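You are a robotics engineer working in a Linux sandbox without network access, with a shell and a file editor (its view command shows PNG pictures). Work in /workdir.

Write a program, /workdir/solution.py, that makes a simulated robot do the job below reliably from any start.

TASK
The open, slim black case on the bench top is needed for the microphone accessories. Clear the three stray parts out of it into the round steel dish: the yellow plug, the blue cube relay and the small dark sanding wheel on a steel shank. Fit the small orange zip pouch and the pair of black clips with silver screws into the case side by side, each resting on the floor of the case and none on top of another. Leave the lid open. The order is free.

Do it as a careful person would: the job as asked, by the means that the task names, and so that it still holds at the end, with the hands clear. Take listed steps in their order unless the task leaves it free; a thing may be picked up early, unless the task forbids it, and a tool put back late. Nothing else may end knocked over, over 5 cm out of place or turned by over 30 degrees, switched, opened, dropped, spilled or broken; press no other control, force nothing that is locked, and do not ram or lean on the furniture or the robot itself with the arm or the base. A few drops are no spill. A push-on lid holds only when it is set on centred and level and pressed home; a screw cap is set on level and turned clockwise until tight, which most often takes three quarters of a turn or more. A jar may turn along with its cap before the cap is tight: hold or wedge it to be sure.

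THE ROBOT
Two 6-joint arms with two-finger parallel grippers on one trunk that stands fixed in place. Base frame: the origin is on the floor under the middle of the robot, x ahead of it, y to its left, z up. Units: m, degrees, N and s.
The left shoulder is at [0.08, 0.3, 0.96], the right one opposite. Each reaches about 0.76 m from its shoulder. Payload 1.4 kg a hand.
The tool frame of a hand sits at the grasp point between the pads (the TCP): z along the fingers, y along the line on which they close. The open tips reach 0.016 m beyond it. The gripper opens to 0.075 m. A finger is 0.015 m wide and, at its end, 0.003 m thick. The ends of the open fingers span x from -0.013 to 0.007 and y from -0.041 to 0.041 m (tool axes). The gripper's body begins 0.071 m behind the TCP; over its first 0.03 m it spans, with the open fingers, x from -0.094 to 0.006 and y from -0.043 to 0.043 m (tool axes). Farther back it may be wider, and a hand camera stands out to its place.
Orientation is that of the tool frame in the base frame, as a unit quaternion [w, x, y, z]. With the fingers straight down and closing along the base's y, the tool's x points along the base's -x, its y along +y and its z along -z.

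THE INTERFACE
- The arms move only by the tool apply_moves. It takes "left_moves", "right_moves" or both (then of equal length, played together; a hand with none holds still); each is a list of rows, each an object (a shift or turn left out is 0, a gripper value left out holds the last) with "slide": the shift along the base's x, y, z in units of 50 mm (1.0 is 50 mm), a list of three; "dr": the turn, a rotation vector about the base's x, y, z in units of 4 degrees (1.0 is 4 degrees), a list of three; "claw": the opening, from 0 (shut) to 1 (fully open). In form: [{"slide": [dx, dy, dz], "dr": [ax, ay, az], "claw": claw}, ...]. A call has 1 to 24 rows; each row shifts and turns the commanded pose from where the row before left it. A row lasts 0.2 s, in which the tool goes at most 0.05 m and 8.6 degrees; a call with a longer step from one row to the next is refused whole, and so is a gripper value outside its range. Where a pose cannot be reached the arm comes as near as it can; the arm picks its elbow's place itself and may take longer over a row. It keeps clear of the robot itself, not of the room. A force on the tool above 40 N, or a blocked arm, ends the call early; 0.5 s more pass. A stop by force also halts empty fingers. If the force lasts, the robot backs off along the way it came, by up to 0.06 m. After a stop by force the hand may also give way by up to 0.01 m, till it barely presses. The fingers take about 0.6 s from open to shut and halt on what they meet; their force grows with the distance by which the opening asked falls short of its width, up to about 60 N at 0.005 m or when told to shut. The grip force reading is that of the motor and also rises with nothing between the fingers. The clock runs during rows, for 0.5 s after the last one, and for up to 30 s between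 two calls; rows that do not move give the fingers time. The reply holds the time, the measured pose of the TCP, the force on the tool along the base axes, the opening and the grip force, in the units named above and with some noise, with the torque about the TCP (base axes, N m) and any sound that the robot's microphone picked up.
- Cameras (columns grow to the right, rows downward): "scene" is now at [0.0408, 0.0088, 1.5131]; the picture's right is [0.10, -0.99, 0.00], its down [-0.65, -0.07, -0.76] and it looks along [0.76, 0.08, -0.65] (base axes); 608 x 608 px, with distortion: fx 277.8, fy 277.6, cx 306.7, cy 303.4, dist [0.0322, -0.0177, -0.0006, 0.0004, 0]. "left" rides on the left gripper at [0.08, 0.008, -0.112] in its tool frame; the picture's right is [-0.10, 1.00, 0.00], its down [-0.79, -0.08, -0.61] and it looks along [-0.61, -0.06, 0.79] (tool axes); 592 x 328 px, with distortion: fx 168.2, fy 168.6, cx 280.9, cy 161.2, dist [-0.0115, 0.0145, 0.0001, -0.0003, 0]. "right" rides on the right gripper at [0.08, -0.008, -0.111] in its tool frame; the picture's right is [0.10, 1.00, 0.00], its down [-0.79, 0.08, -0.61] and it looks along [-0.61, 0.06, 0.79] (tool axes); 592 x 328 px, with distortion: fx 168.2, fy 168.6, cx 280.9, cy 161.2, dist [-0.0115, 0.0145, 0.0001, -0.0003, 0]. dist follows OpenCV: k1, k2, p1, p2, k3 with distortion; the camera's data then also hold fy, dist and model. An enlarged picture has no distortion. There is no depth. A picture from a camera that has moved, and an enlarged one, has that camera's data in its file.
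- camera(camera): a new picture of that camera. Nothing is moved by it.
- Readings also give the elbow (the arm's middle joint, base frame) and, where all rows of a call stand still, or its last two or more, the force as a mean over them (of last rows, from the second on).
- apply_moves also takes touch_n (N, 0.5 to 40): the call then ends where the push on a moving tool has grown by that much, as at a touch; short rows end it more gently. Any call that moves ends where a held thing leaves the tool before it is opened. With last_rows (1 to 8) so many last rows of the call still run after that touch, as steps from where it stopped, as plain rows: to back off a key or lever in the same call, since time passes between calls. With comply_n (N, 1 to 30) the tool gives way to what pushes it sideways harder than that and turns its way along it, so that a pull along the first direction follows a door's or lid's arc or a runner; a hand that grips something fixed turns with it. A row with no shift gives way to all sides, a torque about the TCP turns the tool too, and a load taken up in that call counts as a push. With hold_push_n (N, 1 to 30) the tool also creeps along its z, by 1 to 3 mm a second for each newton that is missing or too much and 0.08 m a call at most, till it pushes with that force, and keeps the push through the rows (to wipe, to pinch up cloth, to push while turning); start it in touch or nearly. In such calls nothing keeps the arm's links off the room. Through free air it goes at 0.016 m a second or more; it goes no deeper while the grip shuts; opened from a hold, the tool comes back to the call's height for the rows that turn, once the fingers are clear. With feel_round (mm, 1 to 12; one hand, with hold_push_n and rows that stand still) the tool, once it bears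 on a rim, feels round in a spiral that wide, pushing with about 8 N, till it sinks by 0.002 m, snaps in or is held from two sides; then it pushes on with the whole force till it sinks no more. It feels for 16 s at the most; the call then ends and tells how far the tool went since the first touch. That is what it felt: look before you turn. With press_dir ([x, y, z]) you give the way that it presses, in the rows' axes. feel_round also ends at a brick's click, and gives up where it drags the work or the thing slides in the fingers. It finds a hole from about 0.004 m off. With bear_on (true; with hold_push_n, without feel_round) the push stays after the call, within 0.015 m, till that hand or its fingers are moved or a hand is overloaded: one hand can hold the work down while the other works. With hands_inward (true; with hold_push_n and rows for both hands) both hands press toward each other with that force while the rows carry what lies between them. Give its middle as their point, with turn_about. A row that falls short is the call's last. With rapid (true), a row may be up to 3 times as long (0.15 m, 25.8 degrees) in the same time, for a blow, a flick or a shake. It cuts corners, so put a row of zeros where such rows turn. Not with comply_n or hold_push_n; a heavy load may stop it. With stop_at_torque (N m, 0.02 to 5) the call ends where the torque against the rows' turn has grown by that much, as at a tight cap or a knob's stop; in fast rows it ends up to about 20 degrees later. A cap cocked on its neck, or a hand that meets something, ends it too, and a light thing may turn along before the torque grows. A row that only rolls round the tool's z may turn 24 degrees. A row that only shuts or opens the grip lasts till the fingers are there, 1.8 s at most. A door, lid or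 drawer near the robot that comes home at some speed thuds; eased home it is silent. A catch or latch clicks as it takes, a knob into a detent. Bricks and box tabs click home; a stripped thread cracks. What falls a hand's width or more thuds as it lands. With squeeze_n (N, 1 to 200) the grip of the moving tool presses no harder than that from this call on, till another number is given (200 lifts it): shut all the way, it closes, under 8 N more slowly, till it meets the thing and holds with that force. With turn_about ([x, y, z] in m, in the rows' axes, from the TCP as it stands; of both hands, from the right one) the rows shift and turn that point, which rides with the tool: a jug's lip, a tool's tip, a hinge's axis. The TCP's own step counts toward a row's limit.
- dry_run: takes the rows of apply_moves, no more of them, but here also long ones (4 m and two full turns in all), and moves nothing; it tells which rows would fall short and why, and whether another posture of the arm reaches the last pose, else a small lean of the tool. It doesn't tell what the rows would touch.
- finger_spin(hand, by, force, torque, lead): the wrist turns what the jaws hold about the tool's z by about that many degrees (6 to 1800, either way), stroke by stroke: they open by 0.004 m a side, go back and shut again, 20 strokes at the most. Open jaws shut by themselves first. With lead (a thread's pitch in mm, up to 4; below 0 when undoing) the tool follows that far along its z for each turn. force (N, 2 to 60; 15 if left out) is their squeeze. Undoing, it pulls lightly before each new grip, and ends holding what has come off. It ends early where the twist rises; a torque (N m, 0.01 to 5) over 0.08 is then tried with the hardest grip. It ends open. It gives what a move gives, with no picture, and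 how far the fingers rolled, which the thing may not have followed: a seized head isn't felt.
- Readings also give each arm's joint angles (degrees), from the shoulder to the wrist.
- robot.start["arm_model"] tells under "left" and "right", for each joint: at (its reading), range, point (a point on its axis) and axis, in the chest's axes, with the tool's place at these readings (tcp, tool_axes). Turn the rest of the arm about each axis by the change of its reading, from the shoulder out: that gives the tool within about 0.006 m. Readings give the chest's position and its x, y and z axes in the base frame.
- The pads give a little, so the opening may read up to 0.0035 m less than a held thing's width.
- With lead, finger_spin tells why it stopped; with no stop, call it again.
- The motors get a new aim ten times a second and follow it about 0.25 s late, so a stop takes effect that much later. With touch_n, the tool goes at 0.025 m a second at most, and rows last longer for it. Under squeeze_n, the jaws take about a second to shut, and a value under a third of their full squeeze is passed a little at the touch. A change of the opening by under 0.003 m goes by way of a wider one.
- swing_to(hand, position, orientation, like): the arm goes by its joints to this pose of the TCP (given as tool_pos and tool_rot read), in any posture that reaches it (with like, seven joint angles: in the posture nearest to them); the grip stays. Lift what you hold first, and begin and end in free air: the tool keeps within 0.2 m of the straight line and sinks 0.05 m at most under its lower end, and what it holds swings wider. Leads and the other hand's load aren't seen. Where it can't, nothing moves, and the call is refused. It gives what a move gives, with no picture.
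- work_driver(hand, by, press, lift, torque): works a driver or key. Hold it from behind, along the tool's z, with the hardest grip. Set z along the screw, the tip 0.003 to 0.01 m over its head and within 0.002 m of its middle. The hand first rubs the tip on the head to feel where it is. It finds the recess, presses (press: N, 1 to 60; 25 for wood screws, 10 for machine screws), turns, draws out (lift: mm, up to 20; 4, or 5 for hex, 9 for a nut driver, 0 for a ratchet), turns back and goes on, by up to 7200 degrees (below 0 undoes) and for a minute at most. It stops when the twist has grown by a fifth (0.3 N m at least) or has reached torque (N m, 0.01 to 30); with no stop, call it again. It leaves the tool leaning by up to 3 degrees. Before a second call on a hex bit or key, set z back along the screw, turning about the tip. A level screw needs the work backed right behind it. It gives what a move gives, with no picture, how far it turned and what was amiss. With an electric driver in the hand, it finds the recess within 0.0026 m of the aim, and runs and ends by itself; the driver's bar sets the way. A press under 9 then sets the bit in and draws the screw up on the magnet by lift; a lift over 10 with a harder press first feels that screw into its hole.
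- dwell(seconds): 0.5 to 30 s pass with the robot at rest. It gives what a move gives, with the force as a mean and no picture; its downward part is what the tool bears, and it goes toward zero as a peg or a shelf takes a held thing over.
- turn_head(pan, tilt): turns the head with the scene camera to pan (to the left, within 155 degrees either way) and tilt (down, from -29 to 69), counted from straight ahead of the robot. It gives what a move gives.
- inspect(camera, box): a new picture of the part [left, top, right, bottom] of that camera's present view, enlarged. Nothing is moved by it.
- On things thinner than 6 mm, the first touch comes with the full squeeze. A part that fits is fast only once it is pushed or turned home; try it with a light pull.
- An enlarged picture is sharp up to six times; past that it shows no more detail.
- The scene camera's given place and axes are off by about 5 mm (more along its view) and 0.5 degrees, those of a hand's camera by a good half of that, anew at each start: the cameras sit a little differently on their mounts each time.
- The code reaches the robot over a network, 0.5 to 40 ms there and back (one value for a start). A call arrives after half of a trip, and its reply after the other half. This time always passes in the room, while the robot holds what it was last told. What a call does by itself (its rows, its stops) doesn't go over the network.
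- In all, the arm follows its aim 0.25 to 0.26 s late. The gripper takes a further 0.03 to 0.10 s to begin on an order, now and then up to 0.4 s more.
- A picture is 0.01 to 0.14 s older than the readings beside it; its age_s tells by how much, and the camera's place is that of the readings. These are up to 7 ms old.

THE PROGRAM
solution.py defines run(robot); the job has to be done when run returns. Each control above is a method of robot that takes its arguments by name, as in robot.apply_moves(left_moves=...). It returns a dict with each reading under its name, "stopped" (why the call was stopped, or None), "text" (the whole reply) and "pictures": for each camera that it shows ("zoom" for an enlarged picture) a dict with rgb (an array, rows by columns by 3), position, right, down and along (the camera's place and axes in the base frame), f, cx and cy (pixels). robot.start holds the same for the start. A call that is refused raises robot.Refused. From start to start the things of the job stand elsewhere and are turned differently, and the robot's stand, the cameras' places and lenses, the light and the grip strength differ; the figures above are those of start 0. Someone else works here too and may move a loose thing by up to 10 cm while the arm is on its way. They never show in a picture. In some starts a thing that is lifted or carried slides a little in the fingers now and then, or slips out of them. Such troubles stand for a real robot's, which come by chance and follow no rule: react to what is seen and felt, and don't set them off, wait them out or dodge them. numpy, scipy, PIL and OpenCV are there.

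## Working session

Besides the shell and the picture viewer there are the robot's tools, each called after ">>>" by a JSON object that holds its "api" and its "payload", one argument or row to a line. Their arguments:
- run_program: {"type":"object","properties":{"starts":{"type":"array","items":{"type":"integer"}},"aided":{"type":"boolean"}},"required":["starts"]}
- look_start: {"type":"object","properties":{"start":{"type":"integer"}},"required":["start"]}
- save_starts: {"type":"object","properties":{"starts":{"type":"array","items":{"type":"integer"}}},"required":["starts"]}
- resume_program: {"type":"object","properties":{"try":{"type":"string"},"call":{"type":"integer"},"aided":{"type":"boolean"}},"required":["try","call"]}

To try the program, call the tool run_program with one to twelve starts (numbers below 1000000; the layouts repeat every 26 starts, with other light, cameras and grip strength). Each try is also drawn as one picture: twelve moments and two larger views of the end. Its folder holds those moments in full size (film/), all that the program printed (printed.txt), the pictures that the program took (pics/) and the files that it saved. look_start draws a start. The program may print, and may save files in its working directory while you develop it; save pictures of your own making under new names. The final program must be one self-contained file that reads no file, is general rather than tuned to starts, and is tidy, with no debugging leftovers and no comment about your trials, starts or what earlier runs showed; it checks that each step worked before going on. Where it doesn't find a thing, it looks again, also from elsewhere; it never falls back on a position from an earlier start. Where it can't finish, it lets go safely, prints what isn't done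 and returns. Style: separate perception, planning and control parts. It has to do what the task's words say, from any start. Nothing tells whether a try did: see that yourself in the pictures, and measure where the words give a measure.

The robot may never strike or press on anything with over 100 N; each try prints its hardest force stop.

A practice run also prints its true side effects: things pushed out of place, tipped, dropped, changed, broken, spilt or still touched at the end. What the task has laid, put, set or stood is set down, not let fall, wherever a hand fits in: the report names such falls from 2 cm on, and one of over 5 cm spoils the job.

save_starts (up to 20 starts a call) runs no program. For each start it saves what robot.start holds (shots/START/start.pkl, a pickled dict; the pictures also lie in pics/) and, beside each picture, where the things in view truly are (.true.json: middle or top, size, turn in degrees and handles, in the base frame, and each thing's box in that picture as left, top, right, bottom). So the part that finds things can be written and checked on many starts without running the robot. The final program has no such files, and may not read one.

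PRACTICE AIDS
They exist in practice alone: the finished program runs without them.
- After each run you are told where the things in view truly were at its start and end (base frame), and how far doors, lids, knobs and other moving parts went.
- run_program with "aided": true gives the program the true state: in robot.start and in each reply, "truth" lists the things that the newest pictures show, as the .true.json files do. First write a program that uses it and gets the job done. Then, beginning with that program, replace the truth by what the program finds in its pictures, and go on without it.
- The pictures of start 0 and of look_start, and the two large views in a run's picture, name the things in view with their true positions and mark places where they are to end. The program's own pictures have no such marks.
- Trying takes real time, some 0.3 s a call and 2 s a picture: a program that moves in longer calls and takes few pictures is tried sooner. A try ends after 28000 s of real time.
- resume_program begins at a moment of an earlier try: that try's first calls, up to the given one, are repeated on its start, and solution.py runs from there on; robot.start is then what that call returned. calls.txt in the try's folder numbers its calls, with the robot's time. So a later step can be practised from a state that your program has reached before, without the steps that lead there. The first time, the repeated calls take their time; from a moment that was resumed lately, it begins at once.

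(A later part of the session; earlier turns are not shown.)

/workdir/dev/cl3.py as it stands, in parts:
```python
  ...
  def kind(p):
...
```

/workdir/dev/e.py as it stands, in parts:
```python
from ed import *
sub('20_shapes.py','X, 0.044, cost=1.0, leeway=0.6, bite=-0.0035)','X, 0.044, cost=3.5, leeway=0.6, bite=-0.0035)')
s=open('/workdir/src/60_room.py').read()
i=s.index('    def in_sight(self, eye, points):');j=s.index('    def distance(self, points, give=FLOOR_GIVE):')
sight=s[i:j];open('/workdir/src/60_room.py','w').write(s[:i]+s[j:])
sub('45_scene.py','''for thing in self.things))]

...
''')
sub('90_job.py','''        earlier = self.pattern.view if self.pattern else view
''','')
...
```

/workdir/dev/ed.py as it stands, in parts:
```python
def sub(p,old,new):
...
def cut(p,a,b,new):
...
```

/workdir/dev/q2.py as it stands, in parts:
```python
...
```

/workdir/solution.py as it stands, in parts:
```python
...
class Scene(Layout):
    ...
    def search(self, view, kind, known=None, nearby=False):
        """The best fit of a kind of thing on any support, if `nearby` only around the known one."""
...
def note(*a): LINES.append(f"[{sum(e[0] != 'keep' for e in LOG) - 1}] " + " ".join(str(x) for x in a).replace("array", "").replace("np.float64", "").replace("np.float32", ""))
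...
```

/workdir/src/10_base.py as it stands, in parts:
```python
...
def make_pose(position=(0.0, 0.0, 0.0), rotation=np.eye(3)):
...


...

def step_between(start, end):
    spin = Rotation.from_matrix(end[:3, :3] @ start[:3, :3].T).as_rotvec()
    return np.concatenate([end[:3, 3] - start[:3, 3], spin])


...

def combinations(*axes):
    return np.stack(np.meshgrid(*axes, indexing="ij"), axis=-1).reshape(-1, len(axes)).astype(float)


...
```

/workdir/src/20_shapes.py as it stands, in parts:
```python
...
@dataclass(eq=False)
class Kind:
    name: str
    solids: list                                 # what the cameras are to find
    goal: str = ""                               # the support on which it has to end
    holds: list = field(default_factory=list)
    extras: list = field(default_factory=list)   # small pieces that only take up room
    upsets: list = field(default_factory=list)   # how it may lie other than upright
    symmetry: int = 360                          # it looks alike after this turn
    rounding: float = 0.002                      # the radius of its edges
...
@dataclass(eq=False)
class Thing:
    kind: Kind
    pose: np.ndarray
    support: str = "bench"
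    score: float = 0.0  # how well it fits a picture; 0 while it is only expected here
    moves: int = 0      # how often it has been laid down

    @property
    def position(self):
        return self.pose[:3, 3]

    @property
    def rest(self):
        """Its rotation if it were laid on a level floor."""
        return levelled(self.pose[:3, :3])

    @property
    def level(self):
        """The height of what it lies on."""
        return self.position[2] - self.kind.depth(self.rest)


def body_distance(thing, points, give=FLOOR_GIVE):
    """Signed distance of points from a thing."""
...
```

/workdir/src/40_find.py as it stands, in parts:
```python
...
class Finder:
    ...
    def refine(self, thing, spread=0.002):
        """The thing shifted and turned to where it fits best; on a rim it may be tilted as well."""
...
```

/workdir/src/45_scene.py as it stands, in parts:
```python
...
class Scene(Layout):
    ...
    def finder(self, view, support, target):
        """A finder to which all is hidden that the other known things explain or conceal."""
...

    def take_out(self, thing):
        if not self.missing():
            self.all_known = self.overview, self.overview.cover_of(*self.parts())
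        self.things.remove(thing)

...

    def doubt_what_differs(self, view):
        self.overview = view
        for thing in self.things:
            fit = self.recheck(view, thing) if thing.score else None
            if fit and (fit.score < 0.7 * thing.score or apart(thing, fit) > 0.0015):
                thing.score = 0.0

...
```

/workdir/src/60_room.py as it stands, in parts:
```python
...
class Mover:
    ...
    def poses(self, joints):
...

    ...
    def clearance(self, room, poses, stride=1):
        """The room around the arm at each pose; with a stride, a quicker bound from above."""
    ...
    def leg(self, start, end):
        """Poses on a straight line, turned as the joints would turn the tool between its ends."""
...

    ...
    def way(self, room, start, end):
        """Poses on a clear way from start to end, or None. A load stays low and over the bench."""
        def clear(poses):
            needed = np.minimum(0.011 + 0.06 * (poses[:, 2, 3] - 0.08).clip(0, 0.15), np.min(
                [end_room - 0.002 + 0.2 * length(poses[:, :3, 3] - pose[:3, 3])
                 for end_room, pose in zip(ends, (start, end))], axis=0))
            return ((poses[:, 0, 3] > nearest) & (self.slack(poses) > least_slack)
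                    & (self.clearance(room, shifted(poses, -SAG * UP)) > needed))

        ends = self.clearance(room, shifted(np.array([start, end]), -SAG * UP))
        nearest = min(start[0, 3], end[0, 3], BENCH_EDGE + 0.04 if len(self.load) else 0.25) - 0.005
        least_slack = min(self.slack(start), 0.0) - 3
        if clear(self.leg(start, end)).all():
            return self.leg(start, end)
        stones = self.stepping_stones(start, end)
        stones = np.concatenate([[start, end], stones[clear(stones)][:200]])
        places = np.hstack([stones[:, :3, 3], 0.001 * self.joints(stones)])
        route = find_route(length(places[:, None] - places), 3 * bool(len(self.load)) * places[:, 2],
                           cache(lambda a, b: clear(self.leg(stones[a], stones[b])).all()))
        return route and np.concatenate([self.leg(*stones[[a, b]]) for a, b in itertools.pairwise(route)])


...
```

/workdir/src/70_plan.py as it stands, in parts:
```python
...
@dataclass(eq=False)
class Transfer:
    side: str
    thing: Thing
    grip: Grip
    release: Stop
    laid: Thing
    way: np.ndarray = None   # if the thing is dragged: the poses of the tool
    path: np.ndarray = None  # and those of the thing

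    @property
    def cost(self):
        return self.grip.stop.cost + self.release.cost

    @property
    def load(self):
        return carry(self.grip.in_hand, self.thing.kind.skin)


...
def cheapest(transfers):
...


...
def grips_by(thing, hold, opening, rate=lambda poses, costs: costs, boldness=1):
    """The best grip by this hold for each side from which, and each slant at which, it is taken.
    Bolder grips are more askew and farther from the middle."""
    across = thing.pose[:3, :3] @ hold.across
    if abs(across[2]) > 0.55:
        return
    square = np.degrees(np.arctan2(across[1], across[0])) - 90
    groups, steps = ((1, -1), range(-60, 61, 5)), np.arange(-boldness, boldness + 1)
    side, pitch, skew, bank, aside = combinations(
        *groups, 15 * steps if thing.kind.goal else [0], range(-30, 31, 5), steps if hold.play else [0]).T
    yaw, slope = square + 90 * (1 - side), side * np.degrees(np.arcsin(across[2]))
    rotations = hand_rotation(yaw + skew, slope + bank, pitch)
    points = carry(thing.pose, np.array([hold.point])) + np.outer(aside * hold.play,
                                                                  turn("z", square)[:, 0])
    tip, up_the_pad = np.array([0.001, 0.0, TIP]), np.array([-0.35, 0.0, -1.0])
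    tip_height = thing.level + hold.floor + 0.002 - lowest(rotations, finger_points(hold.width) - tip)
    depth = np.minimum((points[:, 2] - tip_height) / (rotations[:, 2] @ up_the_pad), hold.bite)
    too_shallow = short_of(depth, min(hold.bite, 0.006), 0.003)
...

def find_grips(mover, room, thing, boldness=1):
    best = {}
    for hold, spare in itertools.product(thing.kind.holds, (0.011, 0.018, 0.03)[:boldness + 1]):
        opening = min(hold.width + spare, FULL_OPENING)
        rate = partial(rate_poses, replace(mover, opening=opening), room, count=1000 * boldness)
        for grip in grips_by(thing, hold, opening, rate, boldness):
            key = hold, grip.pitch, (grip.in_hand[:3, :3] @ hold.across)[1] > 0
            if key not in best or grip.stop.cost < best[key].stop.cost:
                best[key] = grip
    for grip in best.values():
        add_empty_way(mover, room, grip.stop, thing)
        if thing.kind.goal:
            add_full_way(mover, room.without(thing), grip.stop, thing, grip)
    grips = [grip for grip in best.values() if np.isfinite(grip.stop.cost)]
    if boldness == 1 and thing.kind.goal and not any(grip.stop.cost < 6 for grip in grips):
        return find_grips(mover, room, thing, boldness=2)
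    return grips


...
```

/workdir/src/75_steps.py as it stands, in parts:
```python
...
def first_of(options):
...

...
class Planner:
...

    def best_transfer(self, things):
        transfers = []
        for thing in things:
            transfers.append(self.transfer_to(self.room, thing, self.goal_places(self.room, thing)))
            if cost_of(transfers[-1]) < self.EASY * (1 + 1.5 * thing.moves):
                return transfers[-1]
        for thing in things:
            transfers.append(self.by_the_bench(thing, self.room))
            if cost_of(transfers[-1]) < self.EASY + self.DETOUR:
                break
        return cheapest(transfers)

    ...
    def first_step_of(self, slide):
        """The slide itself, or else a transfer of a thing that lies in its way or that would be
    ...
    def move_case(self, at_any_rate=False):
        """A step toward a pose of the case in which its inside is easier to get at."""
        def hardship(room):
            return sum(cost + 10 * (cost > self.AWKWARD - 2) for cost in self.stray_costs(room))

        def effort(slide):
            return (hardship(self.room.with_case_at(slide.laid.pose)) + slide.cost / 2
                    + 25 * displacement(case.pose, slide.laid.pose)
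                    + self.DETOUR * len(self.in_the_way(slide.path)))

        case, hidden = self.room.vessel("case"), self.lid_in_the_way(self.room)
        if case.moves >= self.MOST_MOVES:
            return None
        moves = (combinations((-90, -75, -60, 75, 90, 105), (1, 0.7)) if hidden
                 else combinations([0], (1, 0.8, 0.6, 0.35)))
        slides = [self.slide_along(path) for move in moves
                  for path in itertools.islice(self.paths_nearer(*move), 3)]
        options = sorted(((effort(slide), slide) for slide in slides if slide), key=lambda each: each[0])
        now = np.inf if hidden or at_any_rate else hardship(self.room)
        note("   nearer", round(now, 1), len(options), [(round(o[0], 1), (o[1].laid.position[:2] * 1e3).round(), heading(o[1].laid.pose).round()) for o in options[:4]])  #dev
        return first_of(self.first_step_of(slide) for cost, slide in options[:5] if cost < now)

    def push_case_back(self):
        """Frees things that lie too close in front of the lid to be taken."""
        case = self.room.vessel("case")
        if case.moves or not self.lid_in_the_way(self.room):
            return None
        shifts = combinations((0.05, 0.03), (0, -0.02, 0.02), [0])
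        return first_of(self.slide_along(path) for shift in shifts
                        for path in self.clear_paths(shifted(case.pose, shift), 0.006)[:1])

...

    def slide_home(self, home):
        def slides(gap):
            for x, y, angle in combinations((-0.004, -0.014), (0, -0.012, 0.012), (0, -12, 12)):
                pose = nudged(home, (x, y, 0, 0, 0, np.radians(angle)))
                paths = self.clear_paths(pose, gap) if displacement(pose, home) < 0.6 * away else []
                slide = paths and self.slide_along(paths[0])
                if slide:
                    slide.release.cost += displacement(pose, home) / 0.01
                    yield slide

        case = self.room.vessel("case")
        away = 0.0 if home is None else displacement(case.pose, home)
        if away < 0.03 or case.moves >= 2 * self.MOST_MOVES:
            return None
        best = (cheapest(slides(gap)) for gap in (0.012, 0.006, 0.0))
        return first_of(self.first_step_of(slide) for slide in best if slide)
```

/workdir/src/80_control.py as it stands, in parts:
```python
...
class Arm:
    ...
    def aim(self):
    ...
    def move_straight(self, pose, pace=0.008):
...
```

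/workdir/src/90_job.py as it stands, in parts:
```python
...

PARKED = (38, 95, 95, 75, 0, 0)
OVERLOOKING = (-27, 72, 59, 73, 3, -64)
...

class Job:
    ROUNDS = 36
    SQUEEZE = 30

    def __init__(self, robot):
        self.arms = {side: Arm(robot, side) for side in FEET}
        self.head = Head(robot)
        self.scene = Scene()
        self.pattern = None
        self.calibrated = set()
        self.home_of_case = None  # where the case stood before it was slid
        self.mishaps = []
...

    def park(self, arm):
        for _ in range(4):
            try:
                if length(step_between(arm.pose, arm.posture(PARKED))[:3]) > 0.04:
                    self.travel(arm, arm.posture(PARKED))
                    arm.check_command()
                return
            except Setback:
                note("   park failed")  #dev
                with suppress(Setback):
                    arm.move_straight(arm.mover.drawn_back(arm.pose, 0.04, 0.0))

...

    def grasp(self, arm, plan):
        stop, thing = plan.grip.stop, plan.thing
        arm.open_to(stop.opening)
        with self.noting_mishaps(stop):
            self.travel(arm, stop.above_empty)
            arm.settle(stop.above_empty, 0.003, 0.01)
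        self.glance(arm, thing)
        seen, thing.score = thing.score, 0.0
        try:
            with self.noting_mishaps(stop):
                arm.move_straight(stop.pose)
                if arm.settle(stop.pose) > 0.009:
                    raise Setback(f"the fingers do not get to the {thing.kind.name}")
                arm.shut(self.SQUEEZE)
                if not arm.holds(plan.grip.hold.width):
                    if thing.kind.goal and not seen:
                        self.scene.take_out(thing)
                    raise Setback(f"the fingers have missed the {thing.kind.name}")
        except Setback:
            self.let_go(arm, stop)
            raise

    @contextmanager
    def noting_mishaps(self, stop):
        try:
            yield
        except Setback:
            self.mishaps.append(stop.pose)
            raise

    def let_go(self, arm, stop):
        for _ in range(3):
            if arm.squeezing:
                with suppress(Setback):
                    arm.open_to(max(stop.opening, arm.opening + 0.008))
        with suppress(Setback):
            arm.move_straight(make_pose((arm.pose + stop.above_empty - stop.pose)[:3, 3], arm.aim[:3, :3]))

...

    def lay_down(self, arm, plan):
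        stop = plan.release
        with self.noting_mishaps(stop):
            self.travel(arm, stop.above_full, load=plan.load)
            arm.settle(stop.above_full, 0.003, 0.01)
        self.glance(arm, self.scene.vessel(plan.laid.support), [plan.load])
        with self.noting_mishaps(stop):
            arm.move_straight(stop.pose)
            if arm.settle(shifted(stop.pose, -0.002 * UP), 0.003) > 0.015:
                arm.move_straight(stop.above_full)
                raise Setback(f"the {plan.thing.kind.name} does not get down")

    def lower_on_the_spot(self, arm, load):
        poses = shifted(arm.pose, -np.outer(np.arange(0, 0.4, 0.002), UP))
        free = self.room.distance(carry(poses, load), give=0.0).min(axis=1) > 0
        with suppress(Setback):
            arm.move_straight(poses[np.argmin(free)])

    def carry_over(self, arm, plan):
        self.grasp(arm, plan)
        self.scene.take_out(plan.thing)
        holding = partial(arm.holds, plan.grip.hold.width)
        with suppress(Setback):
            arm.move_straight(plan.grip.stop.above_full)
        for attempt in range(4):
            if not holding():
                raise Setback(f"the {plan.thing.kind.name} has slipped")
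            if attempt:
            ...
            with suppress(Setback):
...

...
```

View /workdir/runs/016_start77/film.png

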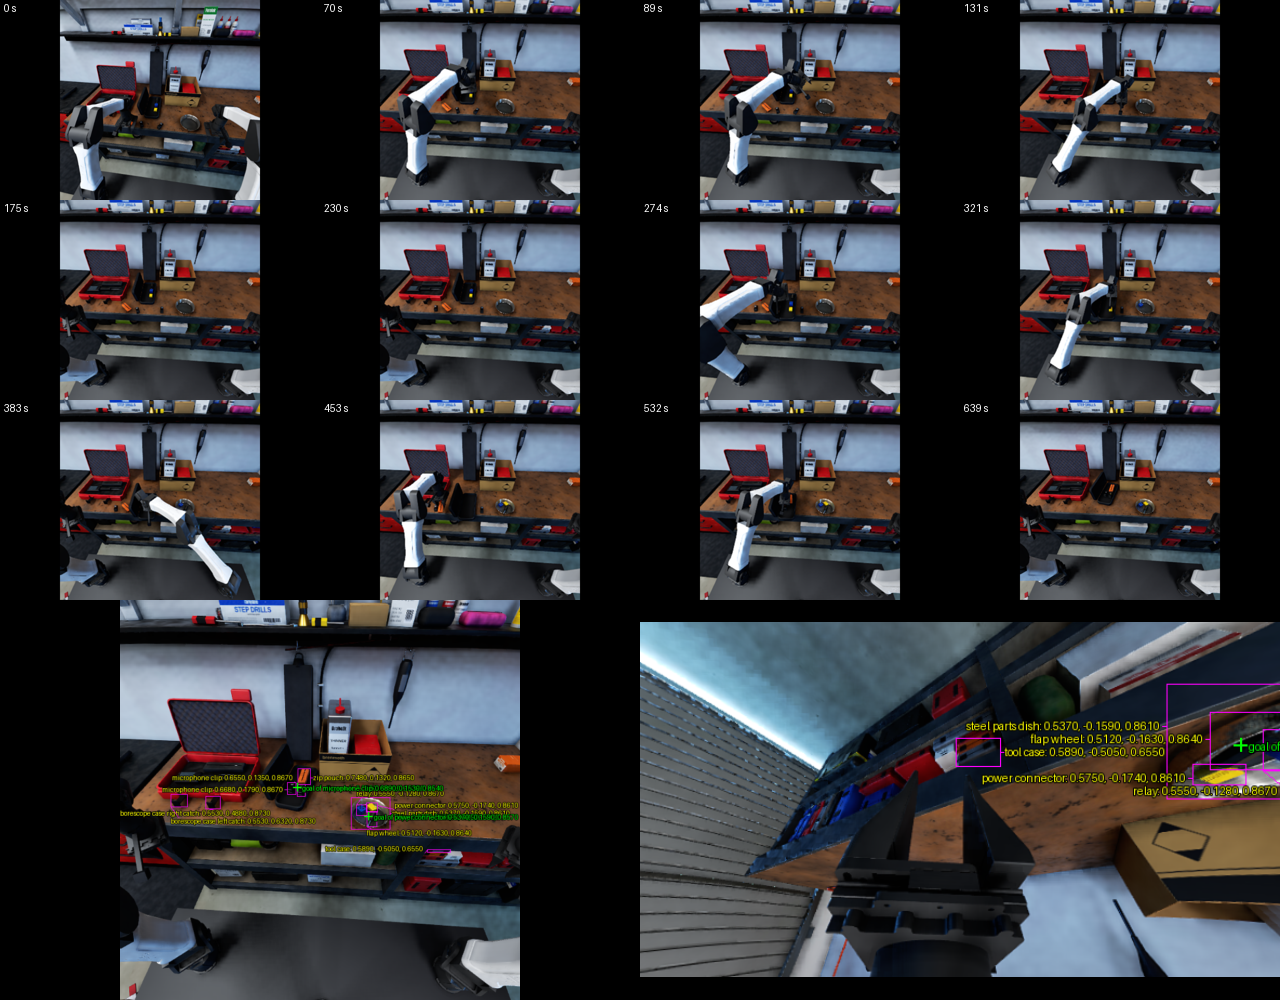

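```bash
cd /workdir; awk -F'[][]' '$2>=255 && $2<=312' runs/016_start62/notes.txt | grep -v fix | cut -c1-170; cd dev; timeout 60 python3 q2.py 016_start62 274-284; echo; awk -F'[][]' '$2>=258 && $2<=290' ../runs/016_start72/notes.txt | cut -c1-170; timeout 60 python3 q2.py 016_start72 268-287; echo;  awk -F'[][]' '$2>=192 && $2<=262' ../runs/016_start77/notes.txt | grep -v "fix\|settle" | cut -c1-170
```

```text
[256]    settle 2 miss [-0.   0.3 -0.3] lead [-0.7 -0.2 -7. ] bent 0.9 elbow 33.0
[257]    opening 19.6 of 22.0 30.8
[258]    opening 19.6 of 22.0 30.5
[260]    settle 1 miss [-0.8  1.9 -3.4] lead [0.3 3.4 0. ] bent 0.6 elbow 35.0
[266]    settle 2 miss [ 0.6  0.2 -1. ] lead [-0.7  3.7 -4.8] bent 0.2 elbow 46.0
[266]    opening 19.6 of 22.0 30.4
[271]    clear sanding wheel None 0.19 dish [33.5 56.1]
[271] SCENE wheel:d(613,-120,-128)0.00
[273] LOOK 1.0 [536.9 -11.7 175.4]
[275]    clear sanding wheel 0.51 0.38 dish [2.3 3.9]
[275] SCENE wheel:d(615,-116,-128)0.51
[275] PLAN pouch>case(642,212) l 0.9+0.5 [b0 t30 w40|b-3 t31]
[279]    settle 1 miss [ 0.3  1.  -2.9] lead [1.9 2.1 0. ] bent 0.7 elbow 54.0
[283]    settle 0 miss [-3.1 -0.3 -9.1] lead [ 0. -0. -0.] bent 2.4 elbow 54.0
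[283] SETBACK the fingers do not get to the orange pouch
[287]    clear orange pouch 0.53 0.53 bench [-5.5 -3.8]
[287] SCENE pouch:b(495,410,109)0.53
[287] PLAN pouch>case(607,226) l 0.2+1.0 [b0 t20 w40|b-0 t23]
[290]    settle 1 miss [ 0.1  0.2 -2.6] lead [3.3 0.7 0. ] bent 0.7 elbow 44.0
[296]    settle 2 miss [0.8 0.3 0.2] lead [ 1.6  0.8 -5.3] bent 0.6 elbow 56.0
[297]    opening 36.9 of 40.0 29.7
[298]    opening 36.6 of 40.0 28.4
[299]    settle 0 miss [ 2.6 -0.4  0.3] lead [0. 0. 0.] bent 0.5 elbow 25.0
[305]    settle 2 miss [-1.   0.2 -0.1] lead [ 4.9  0.  -2.3] bent 0.6 elbow 33.0
[305]    opening 36.6 of 40.0 28.6
[310]    clear orange pouch 0.74 0.74 case [ 1.8 -0.9]
[310] SCENE pouch:c(609,225,-3)0.74
[310] PLAN  clip>case(522,225) l 0.4+6.9 [b0 t30 w26|b2 t31]
276 1 [529. -12. 182.] lag [-3. -4.  6.] [-1. -1.  0.] F [-0.  1.  1.] cam [537. 104. 277.] op 58 z 176 176
277 24 [467. 378. 100.] lag [-3. -2.  2.] [ 1. -0. -0.] F [-9. -4. -2.] cam [435. 511. 162.] op 58 z 98 221
278 3 [468. 413.  84.] lag [-2. -2.  3.] [ 1. -0. -0.] F [-4. -4. -1.] cam [423. 546. 138.] op 58 z 81 89
279 1 [470. 414.  84.] lag [-2. -3.  3.] [ 1. -0. -0.] F [-5. -2. -1.] cam [425. 547. 137.] op 58 z 81 81
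283 9 [497. 422.  31.] lag [3. 0. 9.] [ 1. -2. -0.] F [-3. -2.  2.] cam [450. 555.  84.] op 58 z 22 77
284 8 [470. 413.  82.] lag [-4. -3. -7.] [-0.  1. -0.] F [-1. -1. -4.] cam [425. 547. 135.] op 58 z 39 90

[259]    clear sanding wheel 0.47 0.35 dish [-4.4 -1.6]
[259] SCENE wheel:d(546,-180,160)0.47
[259] PLAN pouch>case(647,219) l 0.4+4.1 [b0 t30 w40|b-1 t34]
[262]    settle 0 miss [ 1.5 -0.1 -7. ] lead [-0.  0. -0.] bent 0.6 elbow 27.0
[263]    fix (([-1.1, -1.7, -0.4]), ([0.2, 0.1, 0.2]))
[267]    settle 1 miss [ 0.7 -0.3 -0.3] lead [ 1.2  0.7 -0. ] bent 0.4 elbow 41.0
[268]    opening 36.6 of 40.0 28.4
[269]    opening 36.6 of 40.0 28.2
[272]    settle 1 miss [-2.4  1.1 -3.5] lead [5.1 0.4 0. ] bent 0.4 elbow 33.0
[273]    fix (([ 0.3, -4.3,  1.5]), ([0.6, 1.6, 2. ]))
[279] STOP [20.3  0.6] None None
[280] STOP [20.4  0.6] None None
[281] STOP [20.6  0.8] None None
[281]    settle 4 miss [-1.   0.2 -9. ] lead [  2.5   4.  -11. ] bent 0.6 elbow 35.0
[281]    opening 36.4 of 40.0 27.8
[282] STOP [21.6  0.8] None None
[286]    clear orange pouch 0.82 0.83 case [ 1.6 -2.6]
[286] SCENE pouch:c(648,216,-0)0.83
[286] PLAN  clip>case(567,206) l 0.3+1.0 [b0 t25 w26|b8 t25]
[289]    settle 1 miss [-1.7 -0.4 -3.6] lead [3.4 0.4 0. ] bent 0.4 elbow 69.0
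[290]    fix (([ 0.1,  0.9, -1.1]), ([0.3, 0.3, 0.5]))
268 1 [533. -16.  25.] lag [-1. -2.  4.] [-0. -0. -0.] F [-3.  2.  1.] cam [401.  27.  84.] op 37 z 21 21
269 8 [531. -13.  87.] lag [-2. -0.  4.] [-0. -0. -1.] F [-6.  6. -3.] cam [400.  29. 146.] op 37 z 32 83
270 24 [616. 216. 127.] lag [-3. -0.  6.] [ 0. -0. -0.] F [ 4. -2.  3.] cam [474. 221. 174.] op 37 z 83 221
271 2 [628. 213.  85.] lag [-6. -0.  1.] [ 0.  1. -0.] F [-11.   2.  -4.] cam [487. 219. 137.] op 37 z 84 103
272 1 [636. 212.  88.] lag [-3. -1.  4.] [ 0. -0. -0.] F [-8.  0. -3.] cam [494. 218. 137.] op 37 z 84 84
276 7 [646. 212.  45.] lag [-2. -2.  8.] [ 0. -0.  0.] F [-0. -1.  1.] cam [504. 217.  94.] op 36 z 37 81
277 1 [646. 212.  43.] lag [-4. -3. 13.] [-0. -0.  0.] F [-16.   2.   1.] cam [504. 218.  93.] op 36 z 31 31
278 1 [648. 213.  44.] lag [-3. -3. 18.] [-0. -0. -0.] F [-8.  0.  2.] cam [506. 219.  92.] op 36 z 26 26
279 1 [649. 213.  44.] lag [-3. -4. 20.] [-0. -1. -0.] F [-4. -0.  4.] cam [506. 219.  92.] op 36 z 24 24
280 1 [649. 213.  44.] lag [-2. -4. 20.] [-0. -1. -0.] F [ 2. -1.  5.] cam [506. 219.  92.] op 36 z 24 24
281 1 [649. 213.  44.] lag [-2. -4. 20.] [-0. -1. -0.] F [ 9. -2.  7.] cam [507. 220.  92.] op 36 z 24 24
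282 1 [648. 212.  45.] lag [-2. -5. 21.] [-0. -1. -0.] F [-5.  1. -2.] cam [506. 219.  93.] op 52 z 24 24
283 7 [621. 214.  85.] lag [ 3.  1. -4.] [-0. -0. -0.] F [ 8. -0.  1.] cam [479. 221. 134.] op 52 z 51 89
284 22 [276. 470. 140.] lag [-1.  1.  0.] [-0.  0. -0.] F [-1. -2. -3.] cam [179. 401. 233.] op 52 z 90 140
287 1 [275. 470. 141.] lag [-1.  1.  0.] [-0.  0. -0.] F [2. 1. 1.] cam [179. 400. 233.] op 44 z 140 140

[195]    clear yellow plug 0.74 0.56 dish [ 1.6 -0.5]
[195] SCENE plug:d(581,-174,37)0.74
[195] PLAN pouch>bench(539,317) l 3.9+4.4 [b-10 t11 w40|b-3 t11]
[208]    opening 44.2 of 40.0 29.1
[209] STOP [24.  1.] stopped in row 8 (left hand): the held thing left the tool; the commanded pose is now the measured one None
[209] SETBACK the left arm stopped short
[209]    opening 8.8 of 40.0 0.1
[209] SETBACK the orange pouch has slipped
[212]    clear black clip 0.38 0.4 bench [0.6 0.3]
[212] SCENE clip:b(515,401,19)0.40 pouch:b(529,313,46)0.60
[212] PLAN pouch>bench(524,331) l 3.2+4.5 [b-10 t10 w40|b1 t3]
[225]    opening 44.5 of 40.0 27.9
[226]    opening 44.0 of 40.0 28.9
[236]    opening 43.1 of 40.0 29.1
[241]    clear orange pouch 0.47 0.47 bench [-2.1  1.7]
[241] SCENE pouch:b(522,333,7)0.47
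[241] PLAN pouch>case(614,132) l 0.4+3.9 [b0 t30 w40|b-1 t31]
[253]    opening 36.8 of 40.0 26.1
[254]    opening 36.8 of 40.0 26.2
```

```bash
cd /workdir; cat build.py; python3 build.py final; cat > dev/lint.py <<'EOF'
import ast,re,collections
s=open('/workdir/solution.py').read();t=ast.parse(s)
words=collections.Counter()
for n in ast.walk(t):
    if isinstance(n,ast.Name) and isinstance(n.ctx,ast.Load): words[n.id]+=1
    if isinstance(n,ast.Attribute) and isinstance(n.ctx,ast.Load): words[n.attr]+=1
defs=[]
for n in ast.walk(t):
    if isinstance(n,(ast.FunctionDef,ast.ClassDef)): defs.append((n.name,n.lineno))
    if isinstance(n,ast.Name) and isinstance(n.ctx,ast.Store): defs.append((n.id,n.lineno))
    if isinstance(n,ast.Attribute) and isinstance(n.ctx,ast.Store): defs.append((n.attr,n.lineno))
    if isinstance(n,ast.alias): defs.append((n.asname or n.name,n.lineno))
print('unused',sorted({d for d in defs if not words[d[0]] and d[0]!='_'}))
for f in ast.walk(t):
    if isinstance(f,ast.FunctionDef):
        loads={n.id for n in ast.walk(f) if isinstance(n,ast.Name) and isinstance(n.ctx,ast.Load)}
        st={n.id for n in ast.walk(f) if isinstance(n,ast.Name) and isinstance(n.ctx,ast.Store)}|{a.arg for a in f.args.args}
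        u=st-loads-{'_','self'}
        if u: print('local',f.name,u)
import builtins
names={d[0] for d in defs}|{a.arg for n in ast.walk(t) if isinstance(n,ast.arguments) for a in n.args+[x for x in (n.vararg,n.kwarg) if x]}|set(dir(builtins))
print('undefined',{n.id for n in ast.walk(t) if isinstance(n,ast.Name)}-names)
for i,l in enumerate(s.split('\n'),1):
    if len(l)>104 or re.search(r'\b(note|keep|report)\(|#dev|open\(|pickle|TODO',l): print(i,len(l),l.strip()[:130])
EOF
python3 dev/lint.py; grep -n "truth\|trial" solution.py | cut -c1-140
```

```text
import glob,sys
s=''.join(open(f).read() for f in sorted(glob.glob('/workdir/src/*.py')))
if 'final' in sys.argv: s=''.join(l for l in s.splitlines(True) if not l.rstrip().endswith('#dev'))
else: s+=open('/workdir/dev/hook.py').read()+''.join(open(f).read() for f in sys.argv[1:])
compile(s,'solution.py','exec');open('/workdir/solution.py','w').write(s);print(len(s.splitlines()),'lines')
2356 lines
unused [('__init__', 123), ('__init__', 470), ('__init__', 653), ('__init__', 686), ('__init__', 776), ('__init__', 1022), ('__init__', 1101), ('__init__', 1681), ('__init__', 1900), ('__init__', 1924), ('__init__', 2091)]
undefined {'refusal'}
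113 105 return np.hypot(np.maximum(aside, 0), np.maximum(above, 0)) + np.minimum(np.maximum(aside, above), 0)
985 109 gaps = np.min([skins[..., 2]] + [body_distance(t, skins, 0.0) for t in self.things], axis=(0, 2))
1278 106 return route and np.concatenate([self.leg(*stones[[a, b]]) for a, b in itertools.pairwise(route)])
1439 106 *groups, 15 * steps if thing.kind.goal else [0], range(-30, 31, 5), steps if hold.play else [0]).T
1847 105 options = sorted(((effort(slide), slide) for slide in slides if slide), key=lambda each: each[0])
1974 105 """At rest in free air, the arm has to be near its command; if not, the count has gone astray."""
2257 107 arm.move_straight(make_pose((arm.pose + stop.above_empty - stop.pose)[:3, 3], arm.aim[:3, :3]))
2328 105 yield f"the {thing.kind.name} was laid in the {thing.kind.goal} but cannot be seen there"
741:            trials = []
748:                trials.append(Thing(kind, poses[scores.argmax()], self.support, scores.max()))
749:            trials.sort(key=lambda trial: -trial.score)
750:            fits += [self.refine(trial, 0.6 * spacing) for trial in trials[:5]]
1151:    def truth(self, read):
1935:        return self.errors.truth(read_pose(self.reply, self.side))
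1939:        return self.errors.truth(self.command)
2048:        fix = pattern.locate(view, self.errors.truth(read), self.mount, reach)
2051:        tool = self.errors.truth(read)
```

```bash
cd /workdir; sed -i 's/errors\.truth(/errors.actual(/; s/def truth(self, read)/def actual(self, read)/' src/*.py; sed -i 's/\btrials\b/guesses/g; s/\btrial\b/guess/g' src/40_find.py; cd dev; python3 - <<'EOF'
from ed import *
sub('10_base.py','''    return np.hypot(np.maximum(aside, 0), np.maximum(above, 0)) + np.minimum(np.maximum(aside, above), 0)''','''    outside = np.hypot(np.maximum(aside, 0), np.maximum(above, 0))
    return outside + np.minimum(np.maximum(aside, above), 0)''')
sub('45_scene.py','''            gaps = np.min([skins[..., 2]] + [body_distance(t, skins, 0.0) for t in self.things], axis=(0, 2))
            fit = finder.refine(replace(fit, pose=poses[np.argmax(gaps < 0)]), 0.001)''','''            gaps = [skins[..., 2]] + [body_distance(thing, skins, 0.0) for thing in self.things]
            touching = np.min(gaps, axis=(0, 2)) < 0
            fit = finder.refine(replace(fit, pose=poses[touching.argmax()]), 0.001)''')
sub('60_room.py','''        return route and np.concatenate([self.leg(*stones[[a, b]]) for a, b in itertools.pairwise(route)])''','''        return route and np.concatenate([self.leg(*ends) for ends in itertools.pairwise(stones[route])])''')
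sub('60_room.py','''for end_room, pose in zip(ends, (start, end))], axis=0))''','''for end_room, pose in zip(end_rooms, (start, end))], axis=0))''')
sub('60_room.py','''        ends = self.clearance(room''','''        end_rooms = self.clearance(room''')
sub('70_plan.py','''    side, pitch, skew, bank, aside = combinations(
        *groups, 15 * steps if thing.kind.goal else [0], range(-30, 31, 5), steps if hold.play else [0]).T''','''    skews, asides = 15 * steps if thing.kind.goal else [0], steps if hold.play else [0]
    side, pitch, skew, bank, aside = combinations(*groups, skews, range(-30, 31, 5), asides).T''')
sub('75_steps.py','''        options = sorted(((effort(slide), slide) for slide in slides if slide), key=lambda each: each[0])
''','''        efforts = {slide: effort(slide) for slide in slides if slide}
''')
cut('75_steps.py','        note("   nearer"','    def push_case_back','''        note("   nearer", round(now, 1), len(efforts), sorted(round(e, 1) for e in efforts.values())[:4])  #dev
        return first_of(self.first_step_of(slide) for slide in sorted(efforts, key=efforts.get)[:5]
                        if efforts[slide] < now)

''')
sub('80_control.py','''"""At rest in free air, the arm has to be near its command; if not, the count has gone astray."""''','''"""At rest in free air the arm is near its command; if not, the count has gone astray."""''')
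sub('90_job.py','''        with suppress(Setback):
            arm.move_straight(make_pose((arm.pose + stop.above_empty - stop.pose)[:3, 3], arm.aim[:3, :3]))''','''        above = (arm.pose + stop.above_empty - stop.pose)[:3, 3]
        with suppress(Setback):
            arm.move_straight(make_pose(above, arm.aim[:3, :3]))''')
def doc(f,head,text):
    s=open('/workdir/src/'+f).read();i=s.index(head);assert s.count(head)==1,head
    j=s.index(':\n',i)+2;ind=' '*(i-s.rfind('\n',0,i)-1+4);assert '"""' not in s[j:s.index('\n',j)],head
    open('/workdir/src/'+f,'w').write(s[:j]+f'{ind}"""{text}"""\n'+('\n' if head.startswith('class Job') else '')+s[j:])
doc('90_job.py','class Job:','Looks, plans one transfer, carries it out and looks again, until nothing is left to do.')
doc('90_job.py','def park(','Takes the arm off the bench and out of the head\'s sight.')
doc('90_job.py','def grasp(','Takes hold of the thing; the width at which the fingers halt tells whether they have it.')
doc('90_job.py','def noting_mishaps(','If the step fails, later plans will prefer other poses to that of this stop.')
doc('90_job.py','def let_go(','Opens the fingers and lifts them clear.')
doc('90_job.py','def lay_down(','Carries the held thing to its place and lowers it there.')
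doc('90_job.py','def lower_on_the_spot(','Lowers a load that cannot be taken anywhere until it rests on what lies under it.')
doc('90_job.py','def carry_over(','Takes a small thing and lays it down, at another place if the planned one fails.')
doc('10_base.py','def step_between(','The shift and the rotation vector that take one pose to the other.')
doc('10_base.py','def combinations(','All choices of one value from each axis, as rows.')
doc('20_shapes.py','class Kind:','The shape of a thing, about its own origin, and how it is handled.')
doc('20_shapes.py','class Thing:','One thing, where it lies and what it lies on.')
doc('45_scene.py','def take_out(','Forgets where a thing lies, as it is in a hand or was not there.')
doc('45_scene.py','def doubt_what_differs(','Takes in a new view of the head; what no longer fits it is to be looked for.')
doc('70_plan.py','class Transfer:','One arm takes a thing by a grip and lets go of it where it is to lie.')
doc('70_plan.py','def find_grips(','The grips that the arm can reach and leave again; bolder ones if none of them is easy.')
doc('75_steps.py','def best_transfer(','The first easy transfer of one of the things toward its goal, or else the cheapest.')
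doc('75_steps.py','def slide_home(','A step that takes the case back to where it stood.')
sub('90_job.py','''    ROUNDS = 36
    SQUEEZE = 30
''','''    ROUNDS = 36   # it gives up after so many transfers
    SQUEEZE = 30  # newtons
''')
sub('90_job.py','PARKED = (38, 95, 95, 75, 0, 0)','PARKED = (38, 95, 95, 75, 0, 0)  # postures, as joint angles of the left arm')
sub('75_steps.py','def ','def ') if False else None
EOF
cd ..; python3 build.py final; python3 dev/lint.py; cd dev; timeout 200 ./par.sh plan1.py 13 3 0| cut -c1-400; cd ..; python3 build.py final; cp solution.py final_a.py
```

```text
2379 lines
unused [('__init__', 126), ('__init__', 475), ('__init__', 658), ('__init__', 691), ('__init__', 781), ('__init__', 1030), ('__init__', 1109), ('__init__', 1691), ('__init__', 1913), ('__init__', 1937), ('__init__', 2106)]
undefined {'refusal'}
2351 105 yield f"the {thing.kind.name} was laid in the {thing.kind.goal} but cannot be seen there"
3 12s UNDONE [] [0.66 0.25] -94 | relay>d l2 |  plug>d l3 | wheel>dish(504,16) l 4.9+2.6 [b-20 t20 w22|b-17 t17] | pouch>c l3 |  clip>c l1 |  clip>c l1 []
0 25s UNDONE [] [0.67 0.2 ] -91 | relay>b l5 | relay>d r1 |  plug>b l7 |  plug>d r2 | wheel>bench(524,-19) l 5.3+5.9 [b-25 t25 w22|b20 t20] | wheel>d r2 | pouch>c l4 |  clip>c l1 |  clip>c l2 []
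13 87s UNDONE [] [0.69 0.24] -6 | pouch>b l6 |  clip>b l6 | case>bench(586,238) l 0.8+0.6 [b-5 t21 w9|b-5 t21] h-6 | relay>d l3 | wheel>d l5 |  plug>dish(633,-40) l 2.0+5.3 [b0 t40 w26|b20 t49] | pouch>c l1 |  clip>c l2 |  clip>c l5 | case>bench(689,226) l 0.6+2.2 [b-5 t21 w9|b-5 t21] h-6 ['[-1]    nearer 60.4 12 [(12.5), (12.5), (12.8), (12.8)]']
2379 lines
```

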